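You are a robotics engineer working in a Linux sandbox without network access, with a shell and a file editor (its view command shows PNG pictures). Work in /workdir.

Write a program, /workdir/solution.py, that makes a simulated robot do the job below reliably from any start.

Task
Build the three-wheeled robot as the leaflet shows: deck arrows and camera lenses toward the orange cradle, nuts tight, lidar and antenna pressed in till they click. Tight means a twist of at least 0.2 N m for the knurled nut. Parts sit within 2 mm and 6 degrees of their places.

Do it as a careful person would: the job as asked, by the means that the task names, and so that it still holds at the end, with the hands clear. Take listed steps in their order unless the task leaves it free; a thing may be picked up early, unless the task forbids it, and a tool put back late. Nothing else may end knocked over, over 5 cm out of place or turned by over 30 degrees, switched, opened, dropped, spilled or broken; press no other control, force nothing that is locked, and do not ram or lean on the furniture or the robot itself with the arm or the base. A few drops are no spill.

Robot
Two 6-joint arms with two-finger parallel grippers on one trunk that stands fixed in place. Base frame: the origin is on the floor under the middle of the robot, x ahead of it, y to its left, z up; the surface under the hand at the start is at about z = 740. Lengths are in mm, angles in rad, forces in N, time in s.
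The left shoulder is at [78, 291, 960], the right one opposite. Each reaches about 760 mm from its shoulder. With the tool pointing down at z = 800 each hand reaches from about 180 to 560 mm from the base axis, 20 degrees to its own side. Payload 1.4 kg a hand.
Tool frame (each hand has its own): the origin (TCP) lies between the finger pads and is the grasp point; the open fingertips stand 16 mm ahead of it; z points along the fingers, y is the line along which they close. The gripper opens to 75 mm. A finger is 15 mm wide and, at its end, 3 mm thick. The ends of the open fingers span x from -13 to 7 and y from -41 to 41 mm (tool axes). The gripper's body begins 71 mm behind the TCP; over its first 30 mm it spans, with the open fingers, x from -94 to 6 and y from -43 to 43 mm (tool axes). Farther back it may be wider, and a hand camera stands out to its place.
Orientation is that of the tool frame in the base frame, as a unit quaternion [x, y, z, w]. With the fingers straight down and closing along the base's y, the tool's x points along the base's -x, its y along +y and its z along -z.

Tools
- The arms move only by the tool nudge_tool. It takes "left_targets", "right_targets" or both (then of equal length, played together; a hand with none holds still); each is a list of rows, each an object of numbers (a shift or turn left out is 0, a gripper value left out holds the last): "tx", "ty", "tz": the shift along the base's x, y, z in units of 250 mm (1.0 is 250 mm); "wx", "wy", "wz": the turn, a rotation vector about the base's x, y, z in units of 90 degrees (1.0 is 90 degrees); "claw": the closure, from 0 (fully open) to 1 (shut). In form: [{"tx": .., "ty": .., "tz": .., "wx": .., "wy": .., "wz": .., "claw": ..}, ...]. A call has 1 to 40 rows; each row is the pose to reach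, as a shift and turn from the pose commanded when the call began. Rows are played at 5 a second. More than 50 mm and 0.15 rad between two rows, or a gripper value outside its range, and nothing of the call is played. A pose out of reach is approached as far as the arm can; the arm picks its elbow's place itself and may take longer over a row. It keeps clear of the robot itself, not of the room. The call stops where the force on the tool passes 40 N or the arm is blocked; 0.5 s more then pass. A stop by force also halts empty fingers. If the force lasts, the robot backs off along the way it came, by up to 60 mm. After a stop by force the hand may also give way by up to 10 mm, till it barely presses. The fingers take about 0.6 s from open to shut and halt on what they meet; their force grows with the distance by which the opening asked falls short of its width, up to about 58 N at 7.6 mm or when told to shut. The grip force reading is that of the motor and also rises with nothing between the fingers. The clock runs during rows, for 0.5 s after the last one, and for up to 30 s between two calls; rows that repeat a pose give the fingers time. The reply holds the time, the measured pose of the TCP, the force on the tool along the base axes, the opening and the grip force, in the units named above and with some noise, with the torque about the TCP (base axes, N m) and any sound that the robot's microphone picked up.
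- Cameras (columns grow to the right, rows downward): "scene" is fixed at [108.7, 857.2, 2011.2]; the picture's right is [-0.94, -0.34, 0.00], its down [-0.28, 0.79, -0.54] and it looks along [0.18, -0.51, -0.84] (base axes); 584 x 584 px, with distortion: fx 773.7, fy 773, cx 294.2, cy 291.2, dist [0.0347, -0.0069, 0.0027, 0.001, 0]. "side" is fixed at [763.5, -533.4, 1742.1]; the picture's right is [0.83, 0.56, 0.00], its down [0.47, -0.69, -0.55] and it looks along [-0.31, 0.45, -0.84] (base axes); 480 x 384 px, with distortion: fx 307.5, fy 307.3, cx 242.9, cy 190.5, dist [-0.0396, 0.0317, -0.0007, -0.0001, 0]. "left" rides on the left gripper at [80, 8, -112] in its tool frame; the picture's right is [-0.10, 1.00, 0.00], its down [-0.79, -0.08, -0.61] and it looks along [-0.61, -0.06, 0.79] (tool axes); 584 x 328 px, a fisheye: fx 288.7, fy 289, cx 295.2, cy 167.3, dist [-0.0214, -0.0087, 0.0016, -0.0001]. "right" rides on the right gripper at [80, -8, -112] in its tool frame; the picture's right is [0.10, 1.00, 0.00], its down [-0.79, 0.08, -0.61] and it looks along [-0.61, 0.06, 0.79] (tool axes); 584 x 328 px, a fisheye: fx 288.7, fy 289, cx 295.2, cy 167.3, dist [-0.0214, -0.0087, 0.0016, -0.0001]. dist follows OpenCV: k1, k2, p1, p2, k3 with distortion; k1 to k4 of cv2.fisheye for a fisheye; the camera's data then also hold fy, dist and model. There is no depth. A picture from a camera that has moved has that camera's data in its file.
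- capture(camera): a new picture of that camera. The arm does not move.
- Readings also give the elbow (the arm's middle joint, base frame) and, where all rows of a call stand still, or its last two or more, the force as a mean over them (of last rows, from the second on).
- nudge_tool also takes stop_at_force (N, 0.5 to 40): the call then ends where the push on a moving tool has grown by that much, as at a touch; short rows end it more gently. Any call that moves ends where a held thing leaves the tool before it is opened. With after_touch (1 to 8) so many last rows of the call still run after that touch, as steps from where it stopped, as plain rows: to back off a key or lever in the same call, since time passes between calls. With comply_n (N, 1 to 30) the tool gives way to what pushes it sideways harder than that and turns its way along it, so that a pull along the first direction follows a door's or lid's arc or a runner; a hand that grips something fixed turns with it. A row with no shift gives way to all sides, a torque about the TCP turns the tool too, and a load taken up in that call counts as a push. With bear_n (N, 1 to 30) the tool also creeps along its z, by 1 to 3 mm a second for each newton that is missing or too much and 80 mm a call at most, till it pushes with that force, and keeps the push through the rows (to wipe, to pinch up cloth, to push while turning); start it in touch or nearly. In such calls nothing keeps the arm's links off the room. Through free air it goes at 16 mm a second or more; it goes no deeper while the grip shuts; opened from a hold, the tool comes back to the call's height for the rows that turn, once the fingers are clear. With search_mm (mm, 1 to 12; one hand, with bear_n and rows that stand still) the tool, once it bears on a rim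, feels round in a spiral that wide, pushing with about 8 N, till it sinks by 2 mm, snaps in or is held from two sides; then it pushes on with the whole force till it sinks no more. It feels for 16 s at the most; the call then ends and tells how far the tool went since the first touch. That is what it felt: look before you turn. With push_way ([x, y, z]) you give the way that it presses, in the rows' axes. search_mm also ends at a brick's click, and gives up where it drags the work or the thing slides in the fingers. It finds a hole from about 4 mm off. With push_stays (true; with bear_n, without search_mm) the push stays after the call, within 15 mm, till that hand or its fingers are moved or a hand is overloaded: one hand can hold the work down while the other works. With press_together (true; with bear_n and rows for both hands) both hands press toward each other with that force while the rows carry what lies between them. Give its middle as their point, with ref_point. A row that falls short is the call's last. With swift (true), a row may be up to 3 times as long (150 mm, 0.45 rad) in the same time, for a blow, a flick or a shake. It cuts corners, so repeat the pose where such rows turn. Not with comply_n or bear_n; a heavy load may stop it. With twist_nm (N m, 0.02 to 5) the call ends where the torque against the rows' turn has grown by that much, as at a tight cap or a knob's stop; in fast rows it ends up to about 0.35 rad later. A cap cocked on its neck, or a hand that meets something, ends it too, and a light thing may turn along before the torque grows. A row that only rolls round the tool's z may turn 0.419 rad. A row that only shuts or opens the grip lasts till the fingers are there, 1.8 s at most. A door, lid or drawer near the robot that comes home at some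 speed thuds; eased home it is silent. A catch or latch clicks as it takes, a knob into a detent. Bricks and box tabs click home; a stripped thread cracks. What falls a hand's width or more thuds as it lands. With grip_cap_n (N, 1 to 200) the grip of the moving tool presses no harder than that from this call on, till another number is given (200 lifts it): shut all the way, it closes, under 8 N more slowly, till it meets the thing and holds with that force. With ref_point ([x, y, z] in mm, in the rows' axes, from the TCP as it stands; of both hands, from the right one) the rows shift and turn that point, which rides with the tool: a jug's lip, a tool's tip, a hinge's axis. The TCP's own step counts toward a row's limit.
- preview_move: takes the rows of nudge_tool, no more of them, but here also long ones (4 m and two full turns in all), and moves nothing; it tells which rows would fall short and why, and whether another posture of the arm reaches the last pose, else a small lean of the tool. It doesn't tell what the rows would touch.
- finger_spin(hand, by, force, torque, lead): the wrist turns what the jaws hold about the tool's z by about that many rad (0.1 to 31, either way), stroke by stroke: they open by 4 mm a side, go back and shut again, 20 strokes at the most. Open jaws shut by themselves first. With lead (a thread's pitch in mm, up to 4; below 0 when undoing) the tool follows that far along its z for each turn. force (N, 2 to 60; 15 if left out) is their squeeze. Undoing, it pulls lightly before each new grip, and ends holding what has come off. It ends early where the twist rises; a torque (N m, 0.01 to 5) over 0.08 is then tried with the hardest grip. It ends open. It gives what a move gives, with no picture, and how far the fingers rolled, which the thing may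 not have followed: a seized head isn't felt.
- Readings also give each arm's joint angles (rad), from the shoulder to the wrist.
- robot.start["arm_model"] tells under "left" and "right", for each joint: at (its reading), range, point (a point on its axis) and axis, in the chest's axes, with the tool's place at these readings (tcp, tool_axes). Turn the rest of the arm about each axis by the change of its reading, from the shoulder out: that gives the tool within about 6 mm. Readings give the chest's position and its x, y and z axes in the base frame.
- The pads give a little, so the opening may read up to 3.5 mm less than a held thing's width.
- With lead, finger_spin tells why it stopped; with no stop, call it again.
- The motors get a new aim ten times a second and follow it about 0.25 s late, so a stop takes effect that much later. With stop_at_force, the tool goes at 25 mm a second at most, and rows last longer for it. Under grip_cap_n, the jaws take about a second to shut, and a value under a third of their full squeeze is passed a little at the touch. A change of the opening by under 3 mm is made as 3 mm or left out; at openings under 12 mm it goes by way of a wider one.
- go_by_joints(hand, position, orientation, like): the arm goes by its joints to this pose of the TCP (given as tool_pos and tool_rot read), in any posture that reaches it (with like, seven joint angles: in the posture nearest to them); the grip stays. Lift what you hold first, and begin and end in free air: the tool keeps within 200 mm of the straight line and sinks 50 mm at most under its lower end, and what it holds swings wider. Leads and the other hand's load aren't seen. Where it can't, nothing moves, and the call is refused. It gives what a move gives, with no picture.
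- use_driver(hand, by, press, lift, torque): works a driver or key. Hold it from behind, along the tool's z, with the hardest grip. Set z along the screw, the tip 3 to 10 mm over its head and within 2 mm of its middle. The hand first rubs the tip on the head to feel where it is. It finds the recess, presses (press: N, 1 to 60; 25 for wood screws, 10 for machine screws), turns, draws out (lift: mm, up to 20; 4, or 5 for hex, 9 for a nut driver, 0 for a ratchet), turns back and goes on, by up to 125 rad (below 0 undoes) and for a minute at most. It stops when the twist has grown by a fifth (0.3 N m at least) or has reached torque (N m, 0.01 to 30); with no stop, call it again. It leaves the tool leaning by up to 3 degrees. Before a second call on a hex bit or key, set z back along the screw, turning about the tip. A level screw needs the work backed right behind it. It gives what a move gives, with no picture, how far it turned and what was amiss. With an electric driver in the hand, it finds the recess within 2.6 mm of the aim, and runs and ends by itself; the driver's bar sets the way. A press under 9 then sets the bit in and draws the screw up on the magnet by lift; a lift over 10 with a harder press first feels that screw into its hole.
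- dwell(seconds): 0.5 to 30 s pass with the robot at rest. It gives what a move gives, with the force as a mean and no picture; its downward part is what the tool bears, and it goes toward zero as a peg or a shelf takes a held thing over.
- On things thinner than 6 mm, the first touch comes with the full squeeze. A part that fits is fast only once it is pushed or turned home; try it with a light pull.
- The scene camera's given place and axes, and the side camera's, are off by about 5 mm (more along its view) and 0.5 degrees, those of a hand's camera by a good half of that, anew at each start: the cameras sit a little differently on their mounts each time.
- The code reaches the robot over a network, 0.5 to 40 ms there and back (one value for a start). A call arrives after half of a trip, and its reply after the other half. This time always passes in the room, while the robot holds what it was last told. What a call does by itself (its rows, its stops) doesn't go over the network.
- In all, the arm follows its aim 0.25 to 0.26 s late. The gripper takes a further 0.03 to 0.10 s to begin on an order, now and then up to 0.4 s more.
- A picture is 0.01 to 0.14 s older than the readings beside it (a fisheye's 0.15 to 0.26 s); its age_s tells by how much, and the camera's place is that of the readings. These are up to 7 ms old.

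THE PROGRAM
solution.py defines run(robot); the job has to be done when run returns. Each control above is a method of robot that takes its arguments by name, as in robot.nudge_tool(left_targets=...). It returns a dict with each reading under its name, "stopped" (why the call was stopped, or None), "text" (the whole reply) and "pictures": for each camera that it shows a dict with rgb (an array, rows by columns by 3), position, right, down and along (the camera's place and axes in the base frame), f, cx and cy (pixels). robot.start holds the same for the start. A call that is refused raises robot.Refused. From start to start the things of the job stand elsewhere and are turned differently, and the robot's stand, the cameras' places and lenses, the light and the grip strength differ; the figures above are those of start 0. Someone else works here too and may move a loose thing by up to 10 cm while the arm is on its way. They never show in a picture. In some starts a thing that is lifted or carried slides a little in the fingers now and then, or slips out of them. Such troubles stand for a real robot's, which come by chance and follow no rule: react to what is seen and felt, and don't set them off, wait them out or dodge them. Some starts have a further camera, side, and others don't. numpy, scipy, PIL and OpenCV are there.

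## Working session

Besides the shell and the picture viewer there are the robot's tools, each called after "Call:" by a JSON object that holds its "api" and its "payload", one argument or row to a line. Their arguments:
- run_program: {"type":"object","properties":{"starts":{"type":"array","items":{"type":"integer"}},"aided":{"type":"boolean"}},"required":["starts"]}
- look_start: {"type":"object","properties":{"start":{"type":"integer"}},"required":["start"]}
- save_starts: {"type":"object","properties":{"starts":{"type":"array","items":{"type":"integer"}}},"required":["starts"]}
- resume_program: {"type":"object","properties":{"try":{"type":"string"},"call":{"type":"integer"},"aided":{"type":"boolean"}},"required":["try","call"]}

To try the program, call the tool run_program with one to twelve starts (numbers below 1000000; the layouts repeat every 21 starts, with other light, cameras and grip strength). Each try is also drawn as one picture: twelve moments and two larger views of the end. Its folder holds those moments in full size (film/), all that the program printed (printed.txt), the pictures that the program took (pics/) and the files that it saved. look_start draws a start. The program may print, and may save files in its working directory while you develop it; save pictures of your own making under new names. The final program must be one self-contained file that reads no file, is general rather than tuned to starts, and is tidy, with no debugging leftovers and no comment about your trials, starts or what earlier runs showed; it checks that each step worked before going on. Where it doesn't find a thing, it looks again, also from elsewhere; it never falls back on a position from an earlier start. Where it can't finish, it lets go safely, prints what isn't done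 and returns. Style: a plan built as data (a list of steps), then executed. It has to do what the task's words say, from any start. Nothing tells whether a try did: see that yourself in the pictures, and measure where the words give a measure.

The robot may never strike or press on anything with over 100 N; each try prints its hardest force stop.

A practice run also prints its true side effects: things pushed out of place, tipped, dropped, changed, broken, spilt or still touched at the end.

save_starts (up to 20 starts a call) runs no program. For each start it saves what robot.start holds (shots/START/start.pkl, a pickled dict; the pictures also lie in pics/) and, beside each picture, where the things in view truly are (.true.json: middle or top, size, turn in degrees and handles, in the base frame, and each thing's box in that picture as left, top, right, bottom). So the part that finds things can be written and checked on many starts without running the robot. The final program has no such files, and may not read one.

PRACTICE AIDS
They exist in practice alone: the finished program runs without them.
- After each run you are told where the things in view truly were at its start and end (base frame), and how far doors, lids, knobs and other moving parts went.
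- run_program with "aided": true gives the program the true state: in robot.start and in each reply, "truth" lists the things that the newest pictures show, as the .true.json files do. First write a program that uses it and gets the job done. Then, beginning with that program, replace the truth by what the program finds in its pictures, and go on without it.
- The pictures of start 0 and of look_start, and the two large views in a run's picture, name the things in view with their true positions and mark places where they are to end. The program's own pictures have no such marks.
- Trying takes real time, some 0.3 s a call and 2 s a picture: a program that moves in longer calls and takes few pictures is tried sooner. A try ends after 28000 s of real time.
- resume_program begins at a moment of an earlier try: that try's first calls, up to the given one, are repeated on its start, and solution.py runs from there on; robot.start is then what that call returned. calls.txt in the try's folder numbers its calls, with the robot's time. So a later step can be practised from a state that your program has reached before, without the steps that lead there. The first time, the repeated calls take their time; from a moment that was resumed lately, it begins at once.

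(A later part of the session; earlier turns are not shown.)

```bash
cd /workdir && sed -n 1,330p src/j_hands.py
```

```text
# ---------------------------------------------------------------- handling

WEIGHTS = {"drive": 1.4, "battery": 1.2, "lower": 0.9, "upper": 0.8, "lidar": 0.8, "computer": 0.5, "stereo": 0.5, "nut": 0.4}
LEAD, TIGHT, BIT = 1 / (2 * np.pi), 0.29, radians(18)
FORCES = (5, 11, 17, 23, 28, 32, 35)
SNUG, LOOSE = spread(0.8, 0.8, 0.6, 1.2, 1.2, 1.5), spread(1.5, 1.5, 4, 3, 3, 3)
SLIDES = spread(0.5, 0.1, 0.5, 0.3, 1.2, 0.3), spread(2.5, 0.3, 2.5, 1.5, 5, 1.5), spread(7, 1, 7, 3, 18, 3)


def outline(half_x, half_y, z=0):
    return np.array([(x, y, z) for x in (-half_x, half_x) for y in (-half_y, half_y)])


def circle(radius, z=0, turns=ROUND):
    return carry(turns, [(-radius, 0, z)])[:, 0]


# The points with which a part meets its seat, and how much lower than the last the first of them is held on the way in.
# A part that goes over a stud leans the other way.
FEET = {"drive": (outline(13.5, 17.5, -14.5), 3.6), "battery": (outline(17.6, 35.5), 3.6), "computer": (outline(16.5, 27.6), 3.2),
        "stereo": (outline(11.3, 32.3), 3.2), "lidar": (circle(9), 1.2), "antenna": (circle(3.2, -8), 0.5),
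        "short": (circle(3, -15), -0.5), "long": (circle(3, -25), -0.5), "nut": (circle(3), -0.4),
        **{kind: (circle(STUD_OUT, 0, THIRDS), 2.0) for kind in DECKS}}


@dataclass
class Step:
    """One part and its seat: a frame on the base part, and how far above it the part begins to engage."""
    kind: str
    base: str
    frame: np.ndarray
    entry: float
    drops: tuple = (0,)
    finish: str = "rest"
    catch: float = 3.8


def right(miss):
    """Whether a part that is this far from its seat counts as sitting in it."""
    return norm(miss[:2]) < 1.7 and miss[2] > -1.7 and norm(miss[3:]) < radians(4.5)


class Hands:
    """Picks parts up, sets them down and seats them."""

    def __init__(self, eyes):
        self.eyes, self.rig, self.sight, self.planner = eyes, eyes.rig, eyes.sight, Planner(eyes.rig)

    def tool_for(self, body, frame):
        """The pose of the tool that puts the part that it holds at this frame."""
        return frame @ inverse(self.sight.belief.values[body])

    def spare(self, arm, body, tool, width, most):
        """The opening that leaves the fingers as much room beside the part as beside all else."""
        openings = np.minimum(width + 2 * np.arange(3.5, most + 0.1, 0.5), OPEN)
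        postures, space = arm.joints_for(np.array([backed(tool, height) for height in (0, 12, 25)])), Space(arm, skip=[body])
        room = [min(space.gaps(arm.balls(postures, opening, loaded=False), floor=1).min() + 1.5, (opening - width) / 2)
                for opening in openings]
        return openings[np.argmax(room)]

    def overlap(self, body, tool):
        """How far the fingertips reach down beside the part."""
        skin = carry(self.sight.where(body), body.shape.skin)
        tips = carry(tool, [(-5, 0, 15), (7, 0, 15)])
        return skin[norm((skin - tips[0])[:, :2], axis=1) < 30, 2].max(initial=0) - tips[:, 2].min()

    def reach(self, arm, body, grasp, width):
        """Brings the open fingers down beside the part; tells whether it stayed where it was meanwhile."""
        def goal():
            return self.sight.where(body) @ grasp

        opening = self.spare(arm, body, goal(), width, 8)
        travel(arm, arm.joints_for(backed(goal(), HOVER)), opening)
        if not self.eyes.check(self.eyes.shoot(arm.hand), body):
            return False
        spare = (opening - width) / 2
        weights = np.diag(1 / np.array([2, min(2, spare / 3), 3, 0.04, 0.06, 0.04])) @ twist_axes(goal()).T
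        above = np.clip(self.overlap(body, goal()) + 6, 10, HOVER - 8)
        arm.follow(arm.line(backed(goal(), above)), pace=20)
        if not self.eyes.check(self.eyes.shoot(arm.hand), body):
            return False
        arm.settle(backed(goal(), above), weights, 4)
        arm.follow(arm.line(goal(), 5), pace=10, touching=True)
        note("pick miss", twist_between(arm.tool, goal()) @ twist_axes(goal()) * np.repeat([1, 57.3], 3), "above", above, "opening", opening)  #dbg
        arm.settle(goal(), np.diag(1 / np.array([2.5, 2.5, 2.2, 0.05, 0.07, 0.05])) @ twist_axes(goal()).T, 3, touching=True)
        if norm(twist_between(arm.tool, goal())[:3]) > 5.5:
            raise Trouble(f"the fingers do not get down beside the {body.name}")
        return True

    def pick(self, body, move):
        """Grips the part; tells whether it stayed where it was till then."""
        arm = move.arm
        if not self.reach(arm, body, move.grasp, move.width):
            return False
        arm.relax()
        arm.grip(0)
        note("gripped", arm.opening, move.width, self.rig.reply[arm.hand + "_gripper_force"])  #dbg
        if not max(SHUT, move.width - 4.5) < arm.opening < move.width + 2.5:
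            raise Trouble(f"the fingers do not hold the {body.name} as meant")
        self.sight.attach(body, arm.hand, move.grasp)
        arm.friction.weigh(WEIGHTS.get(body.kind, 0.2))
        return True

    def let_go(self, arm, rise, cov):
        body = arm.load
        opening = self.spare(arm, body, arm.tool, arm.opening, 5)
        arm.relax()
        self.sight.release(body, cov)
        arm.friction.weigh(0)
        arm.grip(opening)
        arm.rise(max(rise, self.overlap(body, arm.tool) + 8))

    def set_down(self, arm, frame):
        body = arm.load
        travel(arm, arm.joints_for(shift(z=HOVER) @ self.tool_for(body, frame)))
        self.see(arm, [arm.hand])
        arm.follow(arm.line(shift(z=6) @ self.tool_for(body, frame)), pace=20)
        arm.follow(arm.line(shift(z=-4) @ self.tool_for(body, frame), 4), pace=5, touching=True)
        note("set down", twist_between(self.sight.where(body), frame) * np.repeat([1, 57.3], 3))  #dbg
        self.let_go(arm, HOVER, spread(2, 2, 2, 3, 3, 3))
        self.eyes.check(self.eyes.shoot(arm.hand), body)

    def drag(self, body, whim):
        """Draws a part that no grasp reaches nearer over the bench, and finds it again."""
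        if not (haul := self.planner.haul(body, whim)):
            self.eyes.relocate([body])
            raise Trouble(f"no hand gets hold of the {body.name}")
        arm, pinch, width, way = haul
        if self.reach(arm, body, pinch, width):
            opening = arm.opening
            arm.relax()
            arm.grip(0)
            note("pinched", arm.opening, width)  #dbg
            if arm.opening > SHUT:
                arm.follow(arm.line(pose(at=way) @ arm.tool), pace=15, touching=True)
                self.sight.nudge([body], way * (1, 1, 0), np.zeros((6, 6)))
                arm.relax()
            arm.grip(opening)
            arm.rise(HOVER)
            self.eyes.relocate([body])

    # ---- seating

    def seat_frame(self, step):
        return self.sight.where(self.eyes.parts(step.base)[0]) @ step.frame

    def wheel_way(self, step):
        """The way to a drive unit's wheel, which hangs lower than its foot and has to pass outside the cradle."""
        return self.seat_frame(step)[:3, 0] * (step.kind == "drive")

    def seat_frames(self, step):
        """All frames at which the part may be let go, and what each costs for each arm, which feels its way in outward."""
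        seat, turns, drops = self.seat_frame(step), KINDS[step.kind].turns, np.array(step.drops)
        against = [[40 * max(arm.outward(seat[:3, 3]) @ self.wheel_way(step) - 0.55, 0)] for arm in self.rig.arms.values()]
        return (shift(z=drops)[:, None] @ seat @ turns).reshape(-1, 4, 4), np.repeat(drops / 24, len(turns)) + against

    def miss(self, body, step):
        """The twist from the part to its seat, turns that don't matter aside."""
        frame, seat, turns = self.sight.where(body), self.seat_frame(step), KINDS[step.kind].turns
        if len(turns) < len(ROUND):
            return min((twist_between(frame, goal) for goal in seat @ turns), key=lambda twist: norm(twist[3:]))
        axis = frame[:3, 2] * (np.sign(frame[2, 2]) if len(turns) > len(ROUND) else 1)
        lean = np.cross(axis, seat[:3, 2])
        return np.r_[seat[:3, 3] - frame[:3, 3], unit(lean) * np.arctan2(norm(lean), axis @ seat[:3, 2])]

    def aligned(self, body, step, height, twist=np.zeros(6)):
        """The pose of the tool that holds the part square over its seat, this far up, but for a twist about its foot."""
        seat, foot = twisted(self.sight.where(body), self.miss(body, step)), self.foot(body, step)
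        return self.tool_for(body, twisted(shift(z=height) @ seat, twist_at(self.sight.where(body)[:3, 3] - foot) @ twist))

    def foot(self, body, step):
        return self.sight.where(body)[:3, 3] + UP * FEET[step.kind][0][0, 2]

    def height(self, body, step):
        return -self.miss(body, step)[2]

    def engaged(self, body, step):
        """Whether the part is in its seat or on its stud, if not all the way down."""
        miss = self.miss(body, step)
        return norm(miss[:2]) < 4 and -4 < -miss[2] < step.entry - 2 and norm(miss[3:]) < radians(10)

    def lean(self, step, way):
        """The turn that dips the part's leading corner, so that it finds the seat first and stops at its far wall."""
        feet, dip = FEET[step.kind]
        feet = (feet * (1, 1, 0)) @ self.seat_frame(step)[:3, :3].T
        slope = np.linalg.pinv(feet)[:, (feet @ way).argmax()]
        return np.cross(UP, slope) * dip / np.ptp(feet @ slope)

    def watch(self, arm, step, way):
        """Brings the other hand's camera to where it sees the seat from another side; gives the cameras to look with."""
        other, target = self.rig.other(arm), carry(self.seat_frame(step), (0, 0, step.entry + SHAPES[step.kind].corners[:, 2].min()))
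        view = self.sight.where(self.eyes.album[-1])[:3, 2] * (1, 1, 0)
        try:
            space = Space.beside(other, way)
            other.follow(Space.beside(other).route(space.viewpoint(target, 190, 330, 32, unlike=[unit(view)])))
            return arm.hand, other.hand
        except Trouble:
            return arm.hand,

    def see(self, arm, cameras):
        """Measures the part that the hand holds with these cameras; it has slid only if that fits clearly better."""
        if arm.opening < SHUT:
            raise Trouble(f"the {arm.load.name} has slipped out of the fingers")
        sight, body, pictures, trials = self.sight, arm.load, [self.eyes.shoot(camera) for camera in cameras], []
        prior = sight.belief
        for doubt, order in itertools.product(SLIDES, itertools.permutations(pictures)):
            sight.belief = prior.copy()
            sight.loosen_grip(body, doubt)
            shares = [sight.fit(picture, body, 0.42) for picture in order]
            slid = norm(carry(sight.belief.values[body] - prior.values[body], body.shape.corners), axis=1).mean()
            found = np.mean([max(share, 0.3) ** 3 for share in shares if share is not None] or [1]) ** (1 / 3)
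            trials.append((found - min(slid / 60, 0.25), sight.belief))
            note("  see", shares, slid, trials[-1][0])  #dbg
            if trials[-1][0] > 0.78 + 0.08 * (len(cameras) == 1):
                break
        sight.belief = max(trials, key=lambda trial: trial[0])[1]

    def approach(self, arm, step, cameras):
        """Brings the part just over its seat and a little short of it, moving outward last."""
        body, out = arm.load, arm.outward(self.seat_frame(step)[:3, 3])
        wheel = self.wheel_way(step)
        lean, level = self.lean(step, out - 3 * wheel), step.entry + abs(FEET[step.kind][1]) / 2 + 3

        def leaning(height, ahead):
            """The tool's pose at this height and this far out, with as much of the lean as the arm reaches."""
            for share in (1, 0.6, 0.3, 0):
                if np.isfinite(arm.strain(arm.joints_for(self.aligned(body, step, level, np.r_[3 * out, share * lean])))):
                    break
            return self.aligned(body, step, height, np.r_[ahead * out + wheel * max(2 - ahead * out @ wheel, 0), share * lean])

        for _ in range(3):
            arm.follow(arm.line(leaning(level + 5, -6)), pace=10)
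            note("hover", self.state(arm, step))  #dbg
            if self.height(body, step) > level:
                break
        self.see(arm, cameras)
        goal = leaning(level, -2.5)
        arm.follow(arm.line(goal), pace=6)
        span = norm(FEET[step.kind][0][0, :2]) * (len(KINDS[step.kind].turns) < len(ROUND))
        weights = np.vstack([np.r_[np.cross(UP, out), 0, 0, 0] / 2, np.r_[0, 0, 0, out] / 0.025, np.r_[0, 0, 0, UP] * span / 0.45])
        arm.settle(goal, weights @ twist_at(self.foot(body, step) - arm.tool[:3, 3]), 3, usable=(0, 4, 5))
        note("approach", self.state(arm, step), "lean", np.degrees(lean))  #dbg

    def state(self, arm, step):  #dbg
        m, out = self.miss(arm.load, step), arm.outward(self.seat_frame(step)[:3, 3])  #dbg
        m = -twist_at(self.foot(arm.load, step) - self.sight.where(arm.load)[:3, 3]) @ m  #dbg
        return np.r_[m[:3] @ out, m[:3] @ np.cross(UP, out), m[2] - step.entry, np.degrees(m[3:])]  #dbg

    def rub(self, arm, step, level, depth, advance):
        """Rubs the part from side to side under a light push, and outward, till it sinks this deep under the level it rides on."""
        body, foot = arm.load, self.foot(arm.load, step)
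        out, slopes = arm.outward(foot), arm.jacobian(foot)
        side = np.cross(UP, out)
        ways = np.array([np.r_[out, 0, 0, 0], np.r_[side, 0, 0, 0], np.r_[UP, 0, 0, 0], np.r_[0, 0, 0, UP]]) @ slopes
        outward, across, about = np.zeros((3, 6))
        outward[1:3], across[0] = np.linalg.solve(ways[[0, 2], 1:3], (1, 0)), 1 / ways[1, 0]
        about[[0, 5]] = np.linalg.solve(ways[[1, 3]][:, [0, 5]], (0, 1)) * (step.kind in DECKS)

        def off():
            miss = twist_at(self.foot(body, step) - self.sight.where(body)[:3, 3]) @ self.miss(body, step)
            return -miss[:3] @ out, -miss[:3] @ side

        press, clicks = arm.friction.lag(arm.joints, 1)[1] + radians(0.45), self.rig.clicks
        aim = arm.reading + arm.friction.lag(arm.joints, np.array([0, 0, -0.8 * bool(advance), 0, 0, 0]))
        aim += slopes[2] * -2 / 1000 / STIFFNESS - off()[1] * across
        swing, last, heights = 7, off(), [self.height(body, step)]
        for count in range(24):
            aloft = bool(advance) and heights[-1] > level + 0.5
            if aloft and count > 3 and heights[-3] - heights[-1] < 0.5:
                level, aloft, press = heights[-1], False, press - radians(0.24)
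            press += radians(0.12) * (aloft and count > 0)
            fall = np.clip(heights[-1] - level - 0.5, 0, 6) if aloft else 1.5 * (heights[-1] < step.entry - 1.8)
            aim[1] = arm.reading[1] + press + fall / -ways[2, 1]
            aim += outward * advance * (np.clip(-2.5 - last[0], 0, 2) + (not aloft))
            arm.send([aim + (-1) ** count * swing * across + (-1) ** (count // 2) * radians(2) * about * (not aloft)], pace=4)
            now = off()
            heights.append(self.height(body, step))
            note("  rub", count, self.state(arm, step), "swing", swing, "lag", np.degrees(arm.aim - arm.reading))  #dbg
            if heights[-1] < level - depth or self.rig.clicks > clicks:
                return norm(now) < 5
            if now[0] > 3 or not advance and count > 4:
                break
            swing, last = np.clip(swing + 0.4 * (5.5 - abs(now[1] - last[1])) * (count > 0), 4, 12), now
        return False

    def insert(self, arm, step, move):
        """Carries the part over its seat and gets it started there; gives the cameras that see this."""
        body, drop = arm.load, (move.target - self.seat_frame(step))[2, 3]
        way = arm.joints_for(shift(z=np.linspace(step.entry + 14 - drop, 0, 4)) @ self.tool_for(body, move.target))
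        if not np.isfinite(way).all():
            raise Trouble(f"the {body.name} is not held so that it reaches its seat")
        travel(arm, way[0])
        self.see(arm, [arm.hand])
        cameras = self.watch(arm, step, way[1:])
        for attempt in range(4):
            self.approach(arm, step, cameras)
            caught = self.rub(arm, step, step.entry, step.catch, 0.6)
            self.eyes.jostle(0.3, 0.5)
            if caught:
                return cameras
            self.see(arm, cameras); note("missed", self.state(arm, step))  #dbg
            arm.follow(arm.line(shift(z=step.entry + 8 - self.height(body, step)) @ arm.tool), pace=8, touching=True)
            self.see(arm, cameras)
        raise Trouble(f"the {body.name} does not go into its seat")

    def lower(self, arm, step, height, cameras):
        """Straightens the part and slides it down its seat to this height, in strides that grow as long as it follows.

        A spacer wedges on its stud if the soft wrist gives way, so for it the aims lead by a push straight down.
        """
        body, stalls = arm.load, 0
        stride, force, end = (4, 3, height - 1) if step.kind in SPACERS else (14, 0, height - 4)
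        while stalls < 5:
            start, push = self.height(body, step), (force + 2 * stalls) * arm.give(self.foot(body, step))
            stride = min(stride, start - end)
            arm.follow(arm.line(self.aligned(body, step, start - stride), 6), pace=8, touching=True, push=push)
            now = self.height(body, step)
            note("down", self.state(arm, step), now, "to", height, "stride", stride, "lag", np.degrees(arm.aim - arm.reading))  #dbg
            if now < height + 2.5:
                return
            if start - now > max(0.4 * stride, 1.5):
                stride = min(2 * stride, 30)
                continue
            stride, stalls = 8, stalls + 1
            if stalls % 2:
                self.rub(arm, step, now - 2.5, 0, 0)
            else:
                self.see(arm, cameras)

    def centre(self, arm, step, cameras, clicks):
```

```bash
cd /workdir && sed -n 330,570p src/j_hands.py; cat src/k_plan.py
```

```text
    def centre(self, arm, step, cameras, clicks):
        """Takes the part off the walls of its pocket, in which it has some play, and presses it home if it sits tight."""
        body = arm.load
        self.see(arm, cameras)
        note("centre", self.miss(body, step) * np.repeat([1, 57.3], 3))  #dbg
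        high = self.height(body, step) > 1.2
        if norm(self.miss(body, step)[:2]) > 1.1:
            weights = np.diag(1 / np.array([1.2, 1.2, 2.5, 0.04, 0.04, 0.04])) @ twist_at(self.foot(body, step) - arm.tool[:3, 3])
            arm.settle(self.aligned(body, step, 1.8), weights, 6, touching=True)
            note("centred", self.miss(body, step) * np.repeat([1, 57.3], 3))  #dbg
        for forces in (FORCES[:2], FORCES[1:4], FORCES[2:6]):
            if high:
                self.press(arm, self.foot(body, step), clicks, forces)
                cameras = [arm.hand]
                self.see(arm, cameras)
                high = self.height(body, step) > 1.5
                note("pressed", self.miss(body, step) * np.repeat([1, 57.3], 3))  #dbg
        return cameras

    def press(self, arm, point, clicks, forces=FORCES):
        """Pushes straight down at this point, harder and harder, till there have been more than so many clicks."""
        park(self.rig.other(arm))
        push = arm.give(point)
        start = arm.reading + arm.friction.lag(arm.joints, np.sign(push) * (abs(push) > 2e-4))
        for force in forces:
            if self.rig.clicks == clicks:
                arm.send([start + push * force] * 2, pace=20)
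                note("press", force, arm.tool[:3, 3], "F", self.rig.reply[arm.hand + "_force"], self.rig.reply[arm.hand + "_ft_torque"], "lag", np.degrees(arm.aim - arm.reading), self.rig.clicks - clicks)  #dbg
        arm.send([start], pace=35)

    def push(self, arm, body, clicks):
        """Presses on the part's top with the tips of the shut fingers."""
        arm.grip(0)
        top = carry(self.sight.where(body), (0, 0, body.shape.corners[:, 2].max()))
        tool = pose(arm.tool[:3, :3], top) @ shift(-1, 0, -15)
        arm.follow(arm.line(shift(z=8) @ tool), pace=15)
        arm.follow(arm.line(shift(z=-4) @ tool, 4), pace=6, touching=True)
        self.press(arm, top, clicks)
        arm.rise(HOVER)

    def screw(self, body, step):
        """Turns the nut down stroke by stroke with a light grip, near the end bit by bit, and tightens it once it bears."""
        arm, first, span, lowest = self.planner.stroke(body, self.seat_frame(step))
        angle, idle = span / 2, [0.08]

        def tools(angles):
            foot = self.sight.where(body)[:3, 3] + UP * max(lowest - self.height(body, step), 0)
            return pose(at=foot) @ turn("z", -np.array(angles)) @ first

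        def swing(end, opening):
            """Turns the hand round the nut to this angle; gives the twist that is felt there."""
            nonlocal angle
            angles, angle = np.linspace(angle, end, int(abs(end - angle) / BIT + 1.8)), end
            arm.swing(arm.joints_for(tools(angles)), opening)
            note("  swing", np.degrees(end), "h", self.height(body, step), "M", self.rig.reply[arm.hand + "_ft_torque"], arm.opening, self.rig.reply[arm.hand + "_gripper_force"], "lag", np.degrees(arm.aim - arm.reading), "off", twist_between(tools(end), arm.tool)[:3] @ (turn("z", -end) @ pose(np.c_[np.cross(first[:3, 1], UP), first[:3, 1], UP]))[:3, :3])  #dbg
            if norm(twist_between(tools(end), arm.tool)[:3]) > 11:
                raise Trouble(f"the fingers catch on something beside the {body.name}")
            return self.rig.reply[arm.hand + "_ft_torque"][2]

        def probe(opening):
            """The twist after one short stroke. The soft arm and pads limit it, so that it cannot strip the thread."""
            swing((span - BIT) / 2, NUT_FREE)
            arm.grip(opening)
            return swing((span + BIT) / 2, opening)

        def tighten():
            """Tells whether the nut withstands the twist asked for, twice running, under a firmer and firmer grip."""
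            empty, twists = probe(NUT_FREE), [0]
            for squeeze in (4.5, 6, 8, 8, 8, 8):
                twists.append(probe(NUT_WIDTH - squeeze) - empty)
                note("tighten", twists[-1])  #dbg
                if min(twists[-2:]) > TIGHT or twists[-1] < 0.1:
                    break
            arm.relax()
            arm.grip(NUT_FREE)
            return np.mean(sorted(twists)[-2:]) > TIGHT - 0.04 and twists[-1] > 0.2

        park(self.rig.other(arm))
        note("stroke", arm.hand, np.degrees(span), "lowest", lowest, "lean", np.degrees(np.arccos(-first[2, 2])), (inverse(first) @ (0, 0, 11.65, 1))[:3], np.degrees(arm.joints_for(tools([0, span]))).round().tolist())  #dbg
        if not self.reach(arm, body, inverse(self.sight.where(body)) @ tools(angle), NUT_WIDTH):
            raise Trouble(f"the {body.name} is not on its stud")
        bears = self.height(body, step) < 0.7
        for count in range(int(8.5 / LEAD / span) + 4):
            if bears and tighten():
                break
            swing(0, NUT_FREE)
            if count % 3 == 2:
                self.eyes.jostle(0.2, 0.4)
                self.sight.fit(self.eyes.shoot(arm.hand), body, 0.4)
                note("height", self.height(body, step))  #dbg
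            bears = False
            while angle < span - 0.1 and not bears:
                height = self.height(body, step)
                turned = min(max((height - 0.6) / LEAD, 2 * BIT), span - angle)
                twist = swing(angle + turned, NUT_WIDTH - 2.4)
                self.sight.nudge([body], -0.9 * LEAD * turned * UP, spread(0.01, 0.01, 0.1, 0.01, 0.01, 0.01))
                idle += [twist] * int(height > 1)
                bears = twist > np.median(idle) + 0.1 + 0.06 * (height > 2)
            bears |= self.height(body, step) < -0.9
        else:
            raise Trouble(f"the {body.name} does not get tight")
        arm.rise(HOVER)
        self.eyes.jostle(0.7, 1.5)
        self.verify(body, step, [arm.hand])

    def verify(self, body, step, cameras, height=0):
        """Checks by eye, if need be from more sides, that the part sits in its seat or this far up on it."""
        sight, eyes = self.sight, self.eyes
        seat = inverse(self.seat_frame(step)) @ shift(z=height) @ twisted(sight.where(body), self.miss(body, step))
        pictures, body.seated = [eyes.shoot(camera) for camera in cameras], False

        def trial(prior, doubt):
            """The belief, the share of edges found and the miss, when the part may be this far from its place."""
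            sight.belief = prior.copy()
            sight.tie(body, eyes.parts(step.base)[0], self.seat_frame(step) @ seat, doubt)
            areas = np.array([sight.presence(picture, body)[1] for picture in pictures])
            shares = [(sight.fit(pictures[k], body, 0.3), areas[k] ** 0.5) for k in np.argsort(-areas) if areas[k] > 170]
            shares, weights = np.array([found for found in shares if found[0] is not None] or [(0, 1)]).T
            return sight.belief, np.average(shares, weights=weights), self.miss(body, step) + np.r_[height * UP, 0, 0, 0]

        for looks in range(3):
            if looks:
                target = carry(self.seat_frame(step), body.shape.middle)
                views = [unit(sight.where(old)[:3, 2] * (1, 1, 0)) for old in pictures]
                pictures.append(eyes.look(eyes.nearest_arm(target), target, 170, 300, 40, unlike=views))
            prior = sight.belief
            (snug, share, miss), (loose, best, far) = (trial(prior, doubt) for doubt in (SNUG, (1 + looks) ** 2 * LOOSE))
            note("verify", share, miss * np.repeat([1, 57.3], 3), best, far * np.repeat([1, 57.3], 3))  #dbg
            if share > 0.42 and right(miss) and (share > best - 0.08 or right(far)):
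                sight.belief, body.seated = snug, not height
                return
            sight.belief = prior
        sight.belief = loose
        if best < 0.4:
            eyes.relocate([body])
        raise Trouble(f"the {body.name} does not sit right")

    # ---- whole steps

    def candidates(self, step):
        """The loose parts of the step's kind, the nearest to the seat first."""
        bodies = [body for body in self.eyes.parts(step.kind) if not body.seated]
        if not bodies:
            self.eyes.survey()
            raise Trouble(f"the {KINDS[step.kind].name} was not to be seen")
        return sorted(bodies, key=lambda body: norm((self.sight.where(body) - self.seat_frame(step))[:3, 3]))

    def advance(self, step, clicks, whim):
        """Makes the next move toward the step's end; tells whether that is reached."""
        self.eyes.keep(0)
        self.eyes.hints = {step.kind: shift(z=np.arange(0, step.entry + 3, 3)) @ self.seat_frame(step)}
        bodies = self.candidates(step)
        body, engaged = bodies[0], self.engaged(bodies[0], step)
        if step.kind == "stereo" and body not in self.eyes.faced:
            self.eyes.face(body)
            return False
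        if engaged and step.finish == "screw":
            self.screw(body, step)
            return True
        if engaged and right(self.miss(body, step)) and (step.finish in ("rest", "centre") or self.rig.clicks > clicks):
            self.verify(body, step, [])
            return True
        for body in bodies[:1] if engaged else bodies:
            if move := self.planner.plan(body, *self.seat_frames(step), step.entry + 14, whim):
                break
        else:
            self.drag(body, whim)
            return False
        note("move", move.arm.hand, move.width, move.final, move.target[:3, 3], np.degrees(move.arm.joints_for(self.sight.where(body) @ move.grasp)), np.degrees(move.arm.joints_for(move.target @ move.grasp)))  #dbg
        arm, cameras, drop = move.arm, [move.arm.hand], (move.target - self.seat_frame(step))[2, 3]
        if not self.pick(body, move):
            return False
        if not engaged:
            arm.rise(HOVER, pace=15)
            self.see(arm, [arm.hand])
            if not move.final:
                self.set_down(arm, move.target)
                return False
            cameras = self.insert(arm, step, move)
        if step.finish != "screw":
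            self.lower(arm, step, drop, cameras)
        if step.finish == "centre":
            cameras = self.centre(arm, step, cameras, clicks)
        if step.finish == "press":
            self.press(arm, self.foot(body, step), clicks)
        self.let_go(arm, max(step.entry + 12 - drop, 30), np.zeros((6, 6)))
        if step.finish == "push" and self.rig.clicks == clicks:
            self.push(arm, body, clicks)
        if step.finish in ("press", "push"):
            if self.rig.clicks == clicks:
                raise Trouble(f"the {body.name} does not click")
            cameras = [arm.hand]
        self.verify(body, step, cameras, drop * (step.finish == "screw"))
        if step.finish == "screw":
            self.screw(body, step)
        return True

    def recover(self, step):
        """Leaves both hands empty and in free air, and every part's place known."""
        for arm in sorted(self.rig.arms.values(), key=lambda arm: bool(arm.load)):
            body = arm.load
            arm.reset()
            if body:
                arm.grip(0)
            if body and arm.opening > SHUT and self.engaged(body, step):
                self.let_go(arm, step.entry + 12, spread(1, 1, 3, 2, 2, 2))
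            elif body and arm.opening > SHUT:
                if Space(arm).clearance(arm.joints[None])[0] < 20:
                    arm.rise(HOVER, pace=15)
                self.see(arm, [arm.hand])
                self.set_down(arm, self.planner.spot_for(arm))
            elif body:
                self.sight.release(body, spread(3, 3, 3, 5, 5, 5))
                arm.friction.weigh(0)
                arm.rise(HOVER)
                self.eyes.relocate([body])
            else:
                if Space(arm).clearance(arm.joints[None])[0] < 12:
                    arm.grip(min(arm.opening + 8, OPEN))
                    arm.rise(HOVER)
                with suppress(Trouble):
                    park(arm)

    def place(self, step):
        """Takes a part of the step's kind to its seat, if need be in several moves and after mishaps."""
        clicks, mishaps, sound = self.rig.clicks, 0, True
        for _ in range(16):
            try:
                if not sound:
                    self.eyes.jostle(1.5, 2)
                    self.recover(step)
                sound = True
                if self.advance(step, clicks, min(mishaps, 3)):
                    return
            except self.rig.troubles as trouble:
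                print(f"Trying again: {trouble}.")
                note("TROUBLE", trouble, "" if isinstance(trouble, Trouble) else traceback.format_exc())  #dbg
                mishaps, sound = mishaps + 1, False
                if mishaps > globals().get("MAX_MISHAPS", 99): break  #dbg
        raise Trouble(f"the {KINDS[step.kind].name} could not be fitted")
# ---------------------------------------------------------------- the job

PLAN = [
    *(Step("drive", "chassis", third @ shift(78, 0, 45), 11.4) for third in THIRDS),
    *(Step("short", "chassis", third @ shift(-STUD_OUT, 0, 45), 101, (0, 12, 24, 36)) for third in THIRDS),
    Step("lower", "chassis", shift(z=60), 71, (0, 10, 20)),
    Step("computer", "lower", shift(52.1, 0, 4), 7, finish="centre"),
    Step("battery", "lower", shift(-8.1, 0, 4), 12, finish="centre"),
    *(Step("long", "chassis", third @ shift(-STUD_OUT, 0, 89), 67, (0, 12, 24, 36)) for third in THIRDS),
    Step("upper", "chassis", shift(z=114), 17),
    *(Step("nut", "chassis", third @ shift(-STUD_OUT, 0, 118), 13, (6.7,), "screw") for third in THIRDS),
    Step("antenna", "upper", shift(-30.2, 52, 12.6), 8, (2,), "press", 3),
    Step("lidar", "upper", shift(z=8.7), 8.3, (2,), "push", 3),
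    Step("stereo", "upper", shift(57.9, 0, 4), 7, finish="centre"),
]


def run(robot):
    hands, todo = Hands(Eyes(Rig(robot))), list(PLAN)
    try:
        hands.eyes.calibrate()
        hands.eyes.survey()
        checkpoint(hands.eyes, "surveyed")  #dbg
        while todo:
            note("=== STEP", len(PLAN) - len(todo), todo[0].kind)  #dbg
            hands.place(todo[0])
            todo.pop(0)
            checkpoint(hands.eyes)  #dbg
    except hands.rig.troubles as trouble:
        print(f"Giving up: {trouble}.")
        note(traceback.format_exc())  #dbg
        with suppress(*hands.rig.troubles):
            hands.recover(todo[0])
    for arm in hands.rig.arms.values():
        with suppress(*hands.rig.troubles):
            park(arm)
    print("Not fitted: " + ", ".join(KINDS[step.kind].name for step in todo) if todo else "The robot is built.")
```

```bash
cd /workdir && cat src/f_arm.py src/g_space.py
```

```text
# ---------------------------------------------------------------- moving the arms

OPEN, SHUT = 75.0, 1.0
STIFFNESS = np.array([80.0, 80, 80, 10, 10, 10])
# How far the joints trail their aims: against their motion, then for each N m of load against their motion and at rest.
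DRAG, LOADED_DRAG, DROOP = radians([(0.36, 0.29, 0.2, 0.78, 0.78, 0.78), (0, 0.14, 0.18, 0.55, 1.1, 0), (0, -0.03, -0.05, -0.27, -0.86, 0)])
SCATTER = radians([0.06, 0.15, 0.12, 0.15, 0.12, 0.12])


class Trouble(Exception):
    """Something did not go as meant; the step may be tried again."""


def backed(tools, distance):
    """The tool poses drawn back as nearly straight up as the open fingers can without sweeping sideways."""
    closing = tools[..., :3, 1]
    return pose(at=distance * unit(UP - closing * closing[..., 2:])) @ tools


class Friction:
    """Learns how far an arm's joints trail their aims: a factor on each one's drag and droop, and the weight in the hand."""

    def __init__(self, hand):
        self.hand, self.factors, self.cov = hand, np.r_[np.ones(12), 0], np.diag(np.repeat([0.15, 0.5, 0], [6, 6, 1]) ** 2)

    def terms(self, joints, ways):
        load, lift = gravity_load(self.hand, joints), jacobian(self.hand, joints, tool_at(self.hand, joints)[:3, 3])[2]
        return np.c_[np.diag(ways * (DRAG + LOADED_DRAG * abs(load))), np.diag(DROOP * load), lift / 1000 / STIFFNESS]

    def lag(self, joints, ways=0):
        return self.terms(joints, ways) @ self.factors

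    def weigh(self, weight):
        self.factors[-1], self.cov[-1], self.cov[:, -1] = weight, 0, 0
        self.cov[-1, -1] = (0.5 * weight) ** 2

    def learn(self, joints, ways, lag):
        """Takes in the lags after a slow move. Folding or stretching the arm hardly moves the tool, and is followed loosely."""
        moved, folding = ways != 0, radians([0, 0.35, -0.8, 0.65, 0, 0])
        terms, noise = self.terms(joints, ways)[moved], (np.diag(1.7 * SCATTER) ** 2 + np.outer(folding, folding))[moved][:, moved]
        surprise = np.clip(lag[moved] - terms @ self.factors, -0.025, 0.025)
        gain = self.cov @ terms.T @ np.linalg.inv(terms @ self.cov @ terms.T + noise)
        self.factors += gain @ surprise
        self.cov += np.diag(np.repeat([0.015, 0.05, 0], [6, 6, 1]) ** 2) - gain @ terms @ self.cov


class Arm:
    """Drives one arm by its joints. Friction makes each joint trail its aim, so the aim leads by what was learnt of that."""

    def __init__(self, rig, hand):
        self.rig, self.sight, self.hand = rig, rig.sight, hand
        self.aim, self.friction, self.stopped = self.reading, Friction(hand), False

    @property
    def reading(self):
        return self.sight.postures[self.hand].joints

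    @property
    def joints(self):
        return self.sight.joints(self.hand)

    @property
    def tool(self):
        return self.sight.tool(self.hand)

    @property
    def opening(self):
        return self.sight.openings[self.hand]

    @property
    def load(self):
        return next((body for body in self.sight.bodies if body.hand == self.hand), None)

    def joints_for(self, tools):
        return joints_for(self.hand, inverse(self.sight.stand(self.hand)) @ tools, self.sight.longer(self.hand))

    def tool_at(self, joints):
        return self.sight.stand(self.hand) @ tool_at(self.hand, joints, self.sight.longer(self.hand))

    def jacobian(self, point):
        stand = self.sight.stand(self.hand)
        return twist_axes(stand) @ jacobian(self.hand, self.joints, carry(inverse(stand), point), self.sight.longer(self.hand))

    def give(self, point):
        """How far the aims have to lead for each newton with which this point is to push down."""
        return -self.jacobian(point)[2] / 1000 / STIFFNESS

    def outward(self, point):
        return unit((point - arm_base(self.hand)) * (1, 1, 0))

    def room(self, joints):
        """How far each joint is from its limits, the elbow also from full stretch."""
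        read = joints - self.sight.belief.values[self.hand, "zero"]
        room = np.minimum(np.minimum(read, joints) - JOINT_LOW, JOINT_HIGH - np.maximum(read, joints))
        room[..., 2] = np.minimum(room[..., 2], read[..., 2] - 0.42)
        return room

    def strain(self, joints):
        """A cost for postures near the joints' limits or at full stretch; infinite beyond."""
        room = self.room(joints)
        cost = (np.maximum(0.3 - room, 0) ** 2).sum(-1) * 15
        return np.where((room > 0.07).all(-1), cost, np.inf)

    def balls(self, joints, opening=None, loaded=True):
        """The balls of hand, load and arm at these postures."""
        local = hand_balls(self.hand, self.opening if opening is None else opening)
        if loaded and self.load:
            skin = carry(self.sight.belief.values[self.load], self.load.shape.skin[:int(20 + 2 * self.load.shape.radius)])
            local = np.vstack([local, np.c_[skin, np.full(len(skin), 3)]])
        links = link_balls(self.hand, joints)
        links[..., :3] = carry(self.sight.stand(self.hand), links[..., :3])
        return np.concatenate([placed(self.tool_at(joints), local), links], -2)

    def play(self, rows, openings, **options):
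        """Plays rows of aims, and the openings that are given by row."""
        rows = np.clip(rows, np.maximum(JOINT_LOW + 0.01, (-9, -9, 0.33, -9, -9, -9)), JOINT_HIGH - 0.01)
        for first in range(0, len(rows), 40):
            start, targets = tool_at(self.hand, self.aim), []
            for row, self.aim in enumerate(rows[first:first + 40], first):
                twist = twist_between(start, tool_at(self.hand, self.aim)) / np.repeat([250, np.pi / 2], 3)
                targets.append(dict(zip(("tx", "ty", "tz", "wx", "wy", "wz"), twist.tolist())))
                if openings.get(row) is not None:
                    targets[-1]["claw"] = float(np.clip(1 - openings[row] / OPEN, 0, 1))
            reply = self.rig.take_in(self.rig.robot.nudge_tool(**{self.hand + "_targets": targets}, **options))
            short = [key for key in reply if "out of reach" in key]
            if reply["stopped"] or short:
                trailing = 0 if reply["stopped"] else self.sight.postures[self.hand].factors[self.hand, "play"]
                self.aim, self.stopped = self.reading + self.friction.lag(self.joints, trailing), True
                raise Trouble(f"the {self.hand} arm was stopped: {reply['stopped'] or short[0]}")

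    def send(self, aims, pace=47, opening=None):
        """Plays these aims, with as many rows between them as the pace (mm a row) asks for. The fingers move from half way on."""
        rows, last = [], self.aim
        for aim in aims:
            tools = tool_at(self.hand, np.linspace(last, aim, 9))
            speed = 8 * norm([twist_between(a, b).reshape(2, 3) for a, b in zip(tools, tools[1:])], axis=2).max(0)
            count = int(max(speed[0] / pace, speed[1] / min(0.14, pace / 150))) + 1
            rows += list(np.linspace(last, aim, count + 1)[1:])
            last = aim
        rows += [last] * (pace > 20)
        self.play(rows, {max(len(rows) - 2, 0) // 2: opening})

    def lead(self, path):
        """Aims that take the true joints along the path, and the way that each joint goes last."""
        play = self.sight.postures[self.hand].factors[self.hand, "play"]
        last, lag, ways, aims = self.joints, self.aim - self.reading, np.zeros(6), []
        for goal in path:
            moving = abs(goal - last) > 2e-4
            ways, play = (np.where(moving, np.sign(goal - last), old) for old in (ways, play))
            wanted = np.where(moving, self.friction.lag(goal, ways), lag)
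            if not aims:
                turning = np.where(moving, self.friction.lag(last, ways), lag) - lag
                aims += [self.aim + 0.85 * turning] * bool((abs(turning) > 0.007).any())
            aims.append(goal - self.sight.joint_error(self.sight.factors(self.hand, goal, play)) + wanted)
            last, lag = goal, wanted
        return aims, ways

    def follow(self, path, pace=47, touching=False, opening=None, push=0):
        """Moves the true joints along the path; slowly in free air, this also teaches how much they trail."""
        before, (aims, ways) = self.reading, self.lead(path)
        self.send(np.array(aims + aims[-1:]) + push, pace, opening)
        if pace <= 20 and not touching:
            self.friction.learn(self.joints, ways * ((self.reading - before) * ways > 0.002), self.aim - self.reading)

    def swing(self, path, opening):
        """Sets the fingers and goes on from the path's first posture at one a row. It aims wide of the bends, which the arm cuts."""
        aims = self.lead([*(path[1:-1] - 0.55 * np.diff(path, 2, axis=0)), path[-1]])[0]
        self.play([*aims, aims[-1]], {0: opening}, swift=True)

    def line(self, goal, step=12):
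        """Joint angles along the straight way to this pose of the tool."""
        start = self.tool
        twist = twist_between(start, goal)
        count = int(max(norm(twist[:3]) / step, norm(twist[3:]) / 0.1)) + 1
        path = self.joints_for(np.array([twisted(start, twist * (k + 1) / count) for k in range(count)]))
        if not np.isfinite(path).all():
            raise Trouble(f"the {self.hand} arm does not reach that far")
        return path

    def rise(self, height, pace=20):
        """Draws the hand back by this much, or as far as it reaches."""
        path = self.joints_for((shift(z=np.linspace(0, height, 8)[1:]) @ self.tool) if self.load
                               else np.array([backed(self.tool, part * height / 7) for part in range(1, 8)]))
        reached = (self.room(path) > 0.03).all(1)
        self.follow(path[reached] if reached.all() else [*path[reached], self.joints - (0, height / 500, 0, 0, 0, 0)], pace)

    def settle(self, goal, weights, tries, touching=False, usable=range(6)):
        """Brings the tool so near the goal that the weighted twist is under 1, moving as few joints as will do."""
        for _ in range(tries):
            miss = weights @ twist_between(self.tool, goal)
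            if norm(miss) < 1:
                return True
            slopes = weights @ self.jacobian(self.tool[:3, 3])
            choices = []
            for chosen in (list(chosen) for count in range(len(usable)) for chosen in itertools.combinations(usable, count + 1)):
                step, part = np.zeros(6), slopes[:, chosen]
                step[chosen] = np.linalg.solve(part.T @ part + 30 * np.eye(len(chosen)), part.T @ miss)
                choices.append((norm(miss - slopes @ step) ** 2 + norm(part * SCATTER[chosen]) ** 2, step))
            self.follow([self.joints + min(choices, key=lambda choice: choice[0])[1]], 10, touching)
        return norm(weights @ twist_between(self.tool, goal)) < 1

    def relax(self):
        """Puts each aim in the middle of its joint's dead band, so that the hand stays put when it lets go."""
        self.send([self.reading + self.friction.lag(self.joints)], pace=15)

    def reset(self):
        """Makes the aim known again after a stop, by sending the arm to where it is."""
        if self.stopped:
            reply, aim = self.rig.reply, self.reading
            with suppress(self.rig.robot.Refused):
                self.rig.take_in(self.rig.robot.go_by_joints(hand=self.hand, position=list(reply[self.hand + "_tool_pos"]),
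                                                             orientation=list(reply[self.hand + "_tool_rot"]),
                                                             like=list(reply[self.hand + "_joint angles"])))
                self.aim, self.stopped = aim, False

    def grip(self, opening):
        self.play([self.aim] * 2, {0: opening})


class Rig:
    """The robot: its readings, its cameras and its two arms."""

    def __init__(self, robot):
        self.robot, self.sight, self.clicks, self.floor = robot, Sight(), 0, BENCH + 140
        self.troubles = Trouble, robot.Refused, ValueError, LookupError
        self.take_in(robot.start)
        self.arms = {hand: Arm(self, hand) for hand in HANDS}
        self.fixed_cameras = [camera for camera in ("scene", "side") if camera in robot.start["pictures"]]

    def take_in(self, reply):
        """Reads the joints, made finer by the tool's pose, which is rounded less."""
        for hand in HANDS:
            read, side = reply[hand + "_joint angles"], SIDE[hand]
            joints = np.array([side * read[0], read[1], read[3], read[4], side * (read[5] - np.pi / 2), side * read[6]])
            tool = pose(Rotation.from_quat(reply[hand + "_tool_rot"]).as_matrix(), reply[hand + "_tool_pos"])
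            weights = 1 / np.repeat([0.14, 0.001], 3)
            slopes = jacobian(hand, joints, tool[:3, 3]) * weights[:, None]
            miss = twist_between(tool_at(hand, joints), tool) * weights
            joints += np.linalg.solve(slopes.T @ slopes + np.eye(6) / 0.0004 ** 2, slopes.T @ miss)
            self.sight.read(hand, joints, reply[hand + "_gripper_width"])
        self.reply, self.still = reply, False
        self.clicks += "snap" in reply["text"] or "click" in reply["text"]
        if (extra := [line for line in reply["text"].split("\n") if not line.startswith(("left_", "right_", "chest", "t:", "stops so far", "left joints", "right joints"))]): note("TEXT", extra)  #dbg
        return reply

    def rest(self):
        """Lets the joints come to rest."""
        if not self.still:
            self.take_in(self.robot.dwell(seconds=0.5))
            self.still = True

    def capture(self, camera):
        self.rest()
        return self.sight.take(camera, self.robot.capture(camera=camera)["pictures"][camera])

    def other(self, arm):
        return next(other for other in self.arms.values() if other is not arm)


# ---------------------------------------------------------------- room to move

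FAR = 45.0
PARKED = {hand: np.array([-0.45 * SIDE[hand], -0.15, 1.75, 1.2, 0, 0]) for hand in HANDS}


class Space:
    """What one arm must keep clear of: the bench, the bodies that it does not hold, and further balls."""

    def __init__(self, arm, skip=(), balls=np.zeros((0, 4))):
        self.arm, self.balls, self.things = arm, balls, []
        for body in arm.sight.bodies:
            if body.hand != arm.hand and body not in skip:
                frame = arm.sight.where(body)
                corners = carry(frame, body.shape.corners)
                self.things.append((body.shape, inverse(frame), corners.min(0) - FAR, corners.max(0) + FAR))

    @classmethod
    def beside(cls, arm, postures=None, skip=()):
        """The space that the other arm leaves, where it is and where it is going to be."""
        other = arm.rig.other(arm)
        balls = other.balls(np.array([other.joints, *([] if postures is None else postures)]), loaded=False)
        coarse = np.concatenate([balls[:, :-11:9], balls[:, -11:]], 1)
        return cls(arm, skip, coarse.reshape(-1, 4) + (0, 0, 0, 14 if postures is None else 32))

    def gaps(self, balls, floor=None):
        """How far each ball is from everything, up to FAR."""
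        flat = balls.reshape(-1, 4).astype(np.float32)
        middles, radii = flat[:, :3], flat[:, 3]
        gaps = np.minimum(middles[:, 2] - radii - (floor or self.arm.rig.floor), FAR)
        lows, highs = (middles - radii[:, None]).T.copy(), (middles + radii[:, None]).T.copy()
        lowest, highest = lows.min(1), highs.max(1)

        def within(low, high):
            if (lowest > high).any() or (highest < low).any():
                return []
            return np.flatnonzero(((highs > low[:, None]) & (lows < high[:, None])).all(0))

        for shape, back, low, high in self.things:
            near = within(low, high)
            if len(near):
                gaps[near] = np.minimum(gaps[near], shape.distance(carry(back, middles[near])) - radii[near])
        if len(self.balls):
            reach = self.balls[:, 3:] + FAR
            near = within((self.balls[:, :3] - reach).min(0), (self.balls[:, :3] + reach).max(0))
            if len(near):
                apart = (cdist(middles[near], self.balls[:, :3]) - self.balls[:, 3]).min(1)
                gaps[near] = np.minimum(gaps[near], apart - radii[near])
        return gaps.reshape(balls.shape[:-1])

    def clearance(self, postures, opening=None, loaded=True):
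        """The least gap at each posture. The robot guards its trunk by the aims that it is given, so these keep off it too."""
        arm = self.arm
        gaps = self.gaps(arm.balls(postures, opening, loaded)).min(-1)
        aimed = tool_at(arm.hand, postures + arm.reading - arm.joints)
        near = aimed[:, 0, 3] < 350
        if near.any():
            balls = placed(aimed[near], hand_balls(arm.hand, arm.opening if opening is None else opening)[::-3])
            trunk = SHAPES["trunk"].distance(balls[..., :3].reshape(-1, 3)).reshape(len(balls), -1) - balls[..., 3]
            gaps[near] = np.minimum(gaps[near], trunk.min(1) - 12)
        return gaps

    def route(self, goal, opening=None, wanted=22):
        """Joint angles from here to the goal, straight or by way of higher postures."""
        arm, random = self.arm, self.arm.sight.random
        start = arm.joints
        ends = self.clearance(np.array([start, goal]), opening)

        def raised(joints, height):
            higher = arm.joints_for(shift(z=height) @ arm.tool_at(joints))
            return higher if np.isfinite(arm.strain(higher)) else joints - (0, height / 450, 0, 0, 0, 0)

        def drawn_in(joints, share):
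            return joints + share * (np.r_[joints[0], PARKED[arm.hand][1:4], joints[4:]] - joints)

        ways = [[], *([raised(start, a), raised(goal, b)] for a, b in
                      ((50, 50), (100, 50), (50, 100), (100, 100), (160, 100), (100, 160), (160, 160), (220, 220)))]
        ways += [[raised(start, height), drawn_in(start, share), drawn_in(goal, share), raised(goal, height)]
                 for share in (0.6, 1) for height in (50, 120)]
        ways += [[start + (aside, -0.1, 0, 0, 0, 0), drawn_in(start, 0.7) + (aside, 0, 0, 0, 0, 0), raised(goal, 100)] for aside in (-0.25, 0.25)]
        ways += [[raised(start, random.uniform(0, 120)), drawn_in((start + goal) / 2, random.random()) + random.normal(0, 0.3, 6),
                  raised(goal, random.uniform(0, 120))] for _ in range(25)]
        best, best_lack = None, np.inf
        for way in ways:
            if way and not np.isfinite(arm.strain(np.array(way))[1:-1]).all():
                continue
            corners = np.array([start, *way, goal])
            counts = (abs(np.diff(corners, axis=0)) @ (550, 550, 400, 250, 170, 110) / 25).astype(int) + 1
            path = np.vstack([np.linspace(a, b, n + 1)[1:] for a, b, n in zip(corners, corners[1:], counts)])
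            places = arm.tool_at(np.vstack([start, path]))[:, :3, 3]
            run = np.cumsum(norm(np.diff(places, axis=0), axis=1))
            needed = np.minimum(wanted, np.minimum(ends[0] + 0.25 * run, ends[1] + 0.25 * (run[-1] - run)) - 2)
            lack = (needed - self.clearance(path, opening)).max()
            if lack < best_lack:
                best, best_lack = corners[1:], lack
            if lack <= 0:
                break
        if best_lack > 0.45 * wanted:
            raise Trouble(f"the {arm.hand} arm finds no way")
        return best

    def viewpoint(self, target, near, far, slope, unlike=(), roll=None, wanted=24):
        """A posture whose camera sees the target from about this slope, and from another side than these directions."""
        arm, count = self.arm, 4000
        low, high = np.array([(-25, -25, -45, -100, 19, -16), (25, 62, 45, 100, 29, 16)])
        heading, tilt, side, rolled, up, across = radians(arm.sight.random.uniform(low, high, (count, 6))).T
        heading += np.arctan2(*(target - arm_base(arm.hand))[1::-1])
        tools = turn("z", heading) @ turn("y", np.pi - tilt) @ turn("x", side) @ turn("z", rolled)
        ways = (tools @ turn("y", -up) @ turn("x", across))[:, :3, 2]
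        distance = arm.sight.random.uniform(near, far, count)
        tools[:, :3, 3] = target - ways * distance[:, None] - tools[:, :3, :3] @ (80, -8 * SIDE[arm.hand], -112)
        postures = arm.joints_for(tools)
        cost = (arm.strain(postures) + distance / 120 + 0.2 * norm(postures - arm.joints, axis=1)
                + ((np.arcsin(-ways[:, 2]) - radians(slope)) / 0.35) ** 2)
        cost += sum(3 * (ways @ other) ** 2 for other in unlike) + (0 if roll is None else 4 * (postures[:, 5] - roll) ** 2)
        order, best, least = np.argsort(cost)[:np.isfinite(cost).sum()], None, np.inf
        for first in range(0, min(len(order), 1200), 60):
            chunk = order[first:first + 60]
            if cost[chunk[0]] > least:
                break
            lines = target - ways[chunk, None] * np.linspace(45, distance[chunk], 14).T[..., None]
            hidden = self.gaps(np.concatenate([lines, np.full(lines.shape[:2] + (1,), 6)], -1), BENCH).min(1) < 0
            total = np.where(self.clearance(postures[chunk]) > wanted, cost[chunk] + 4 * hidden, np.inf)
            if total.min() < least:
                best, least = chunk[total.argmin()], total.min()
        if best is None:
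            raise Trouble(f"the {arm.hand} hand finds no place to look from")
        return postures[best]


def park(arm):
    arm.reset()
    if abs(arm.joints - PARKED[arm.hand]).max() > 0.1:
        arm.follow(Space.beside(arm).route(PARKED[arm.hand]))


def travel(arm, goal, opening=None):
    """Takes the arm to this posture; the other one makes way if need be."""
    if not np.isfinite(goal).all():
        raise Trouble(f"the {arm.hand} arm does not reach that far")
    arm.reset()
    other, path, widest = arm.rig.other(arm), None, max(arm.opening, opening or 0)
    if Space.beside(other, goal[None]).clearance(other.joints[None])[0] > 20:
        with suppress(Trouble):
            path = Space.beside(arm).route(goal, widest)
    if path is None:
        park(other)
        path = Space.beside(arm).route(goal, widest)
    arm.follow(path, opening=opening)
```

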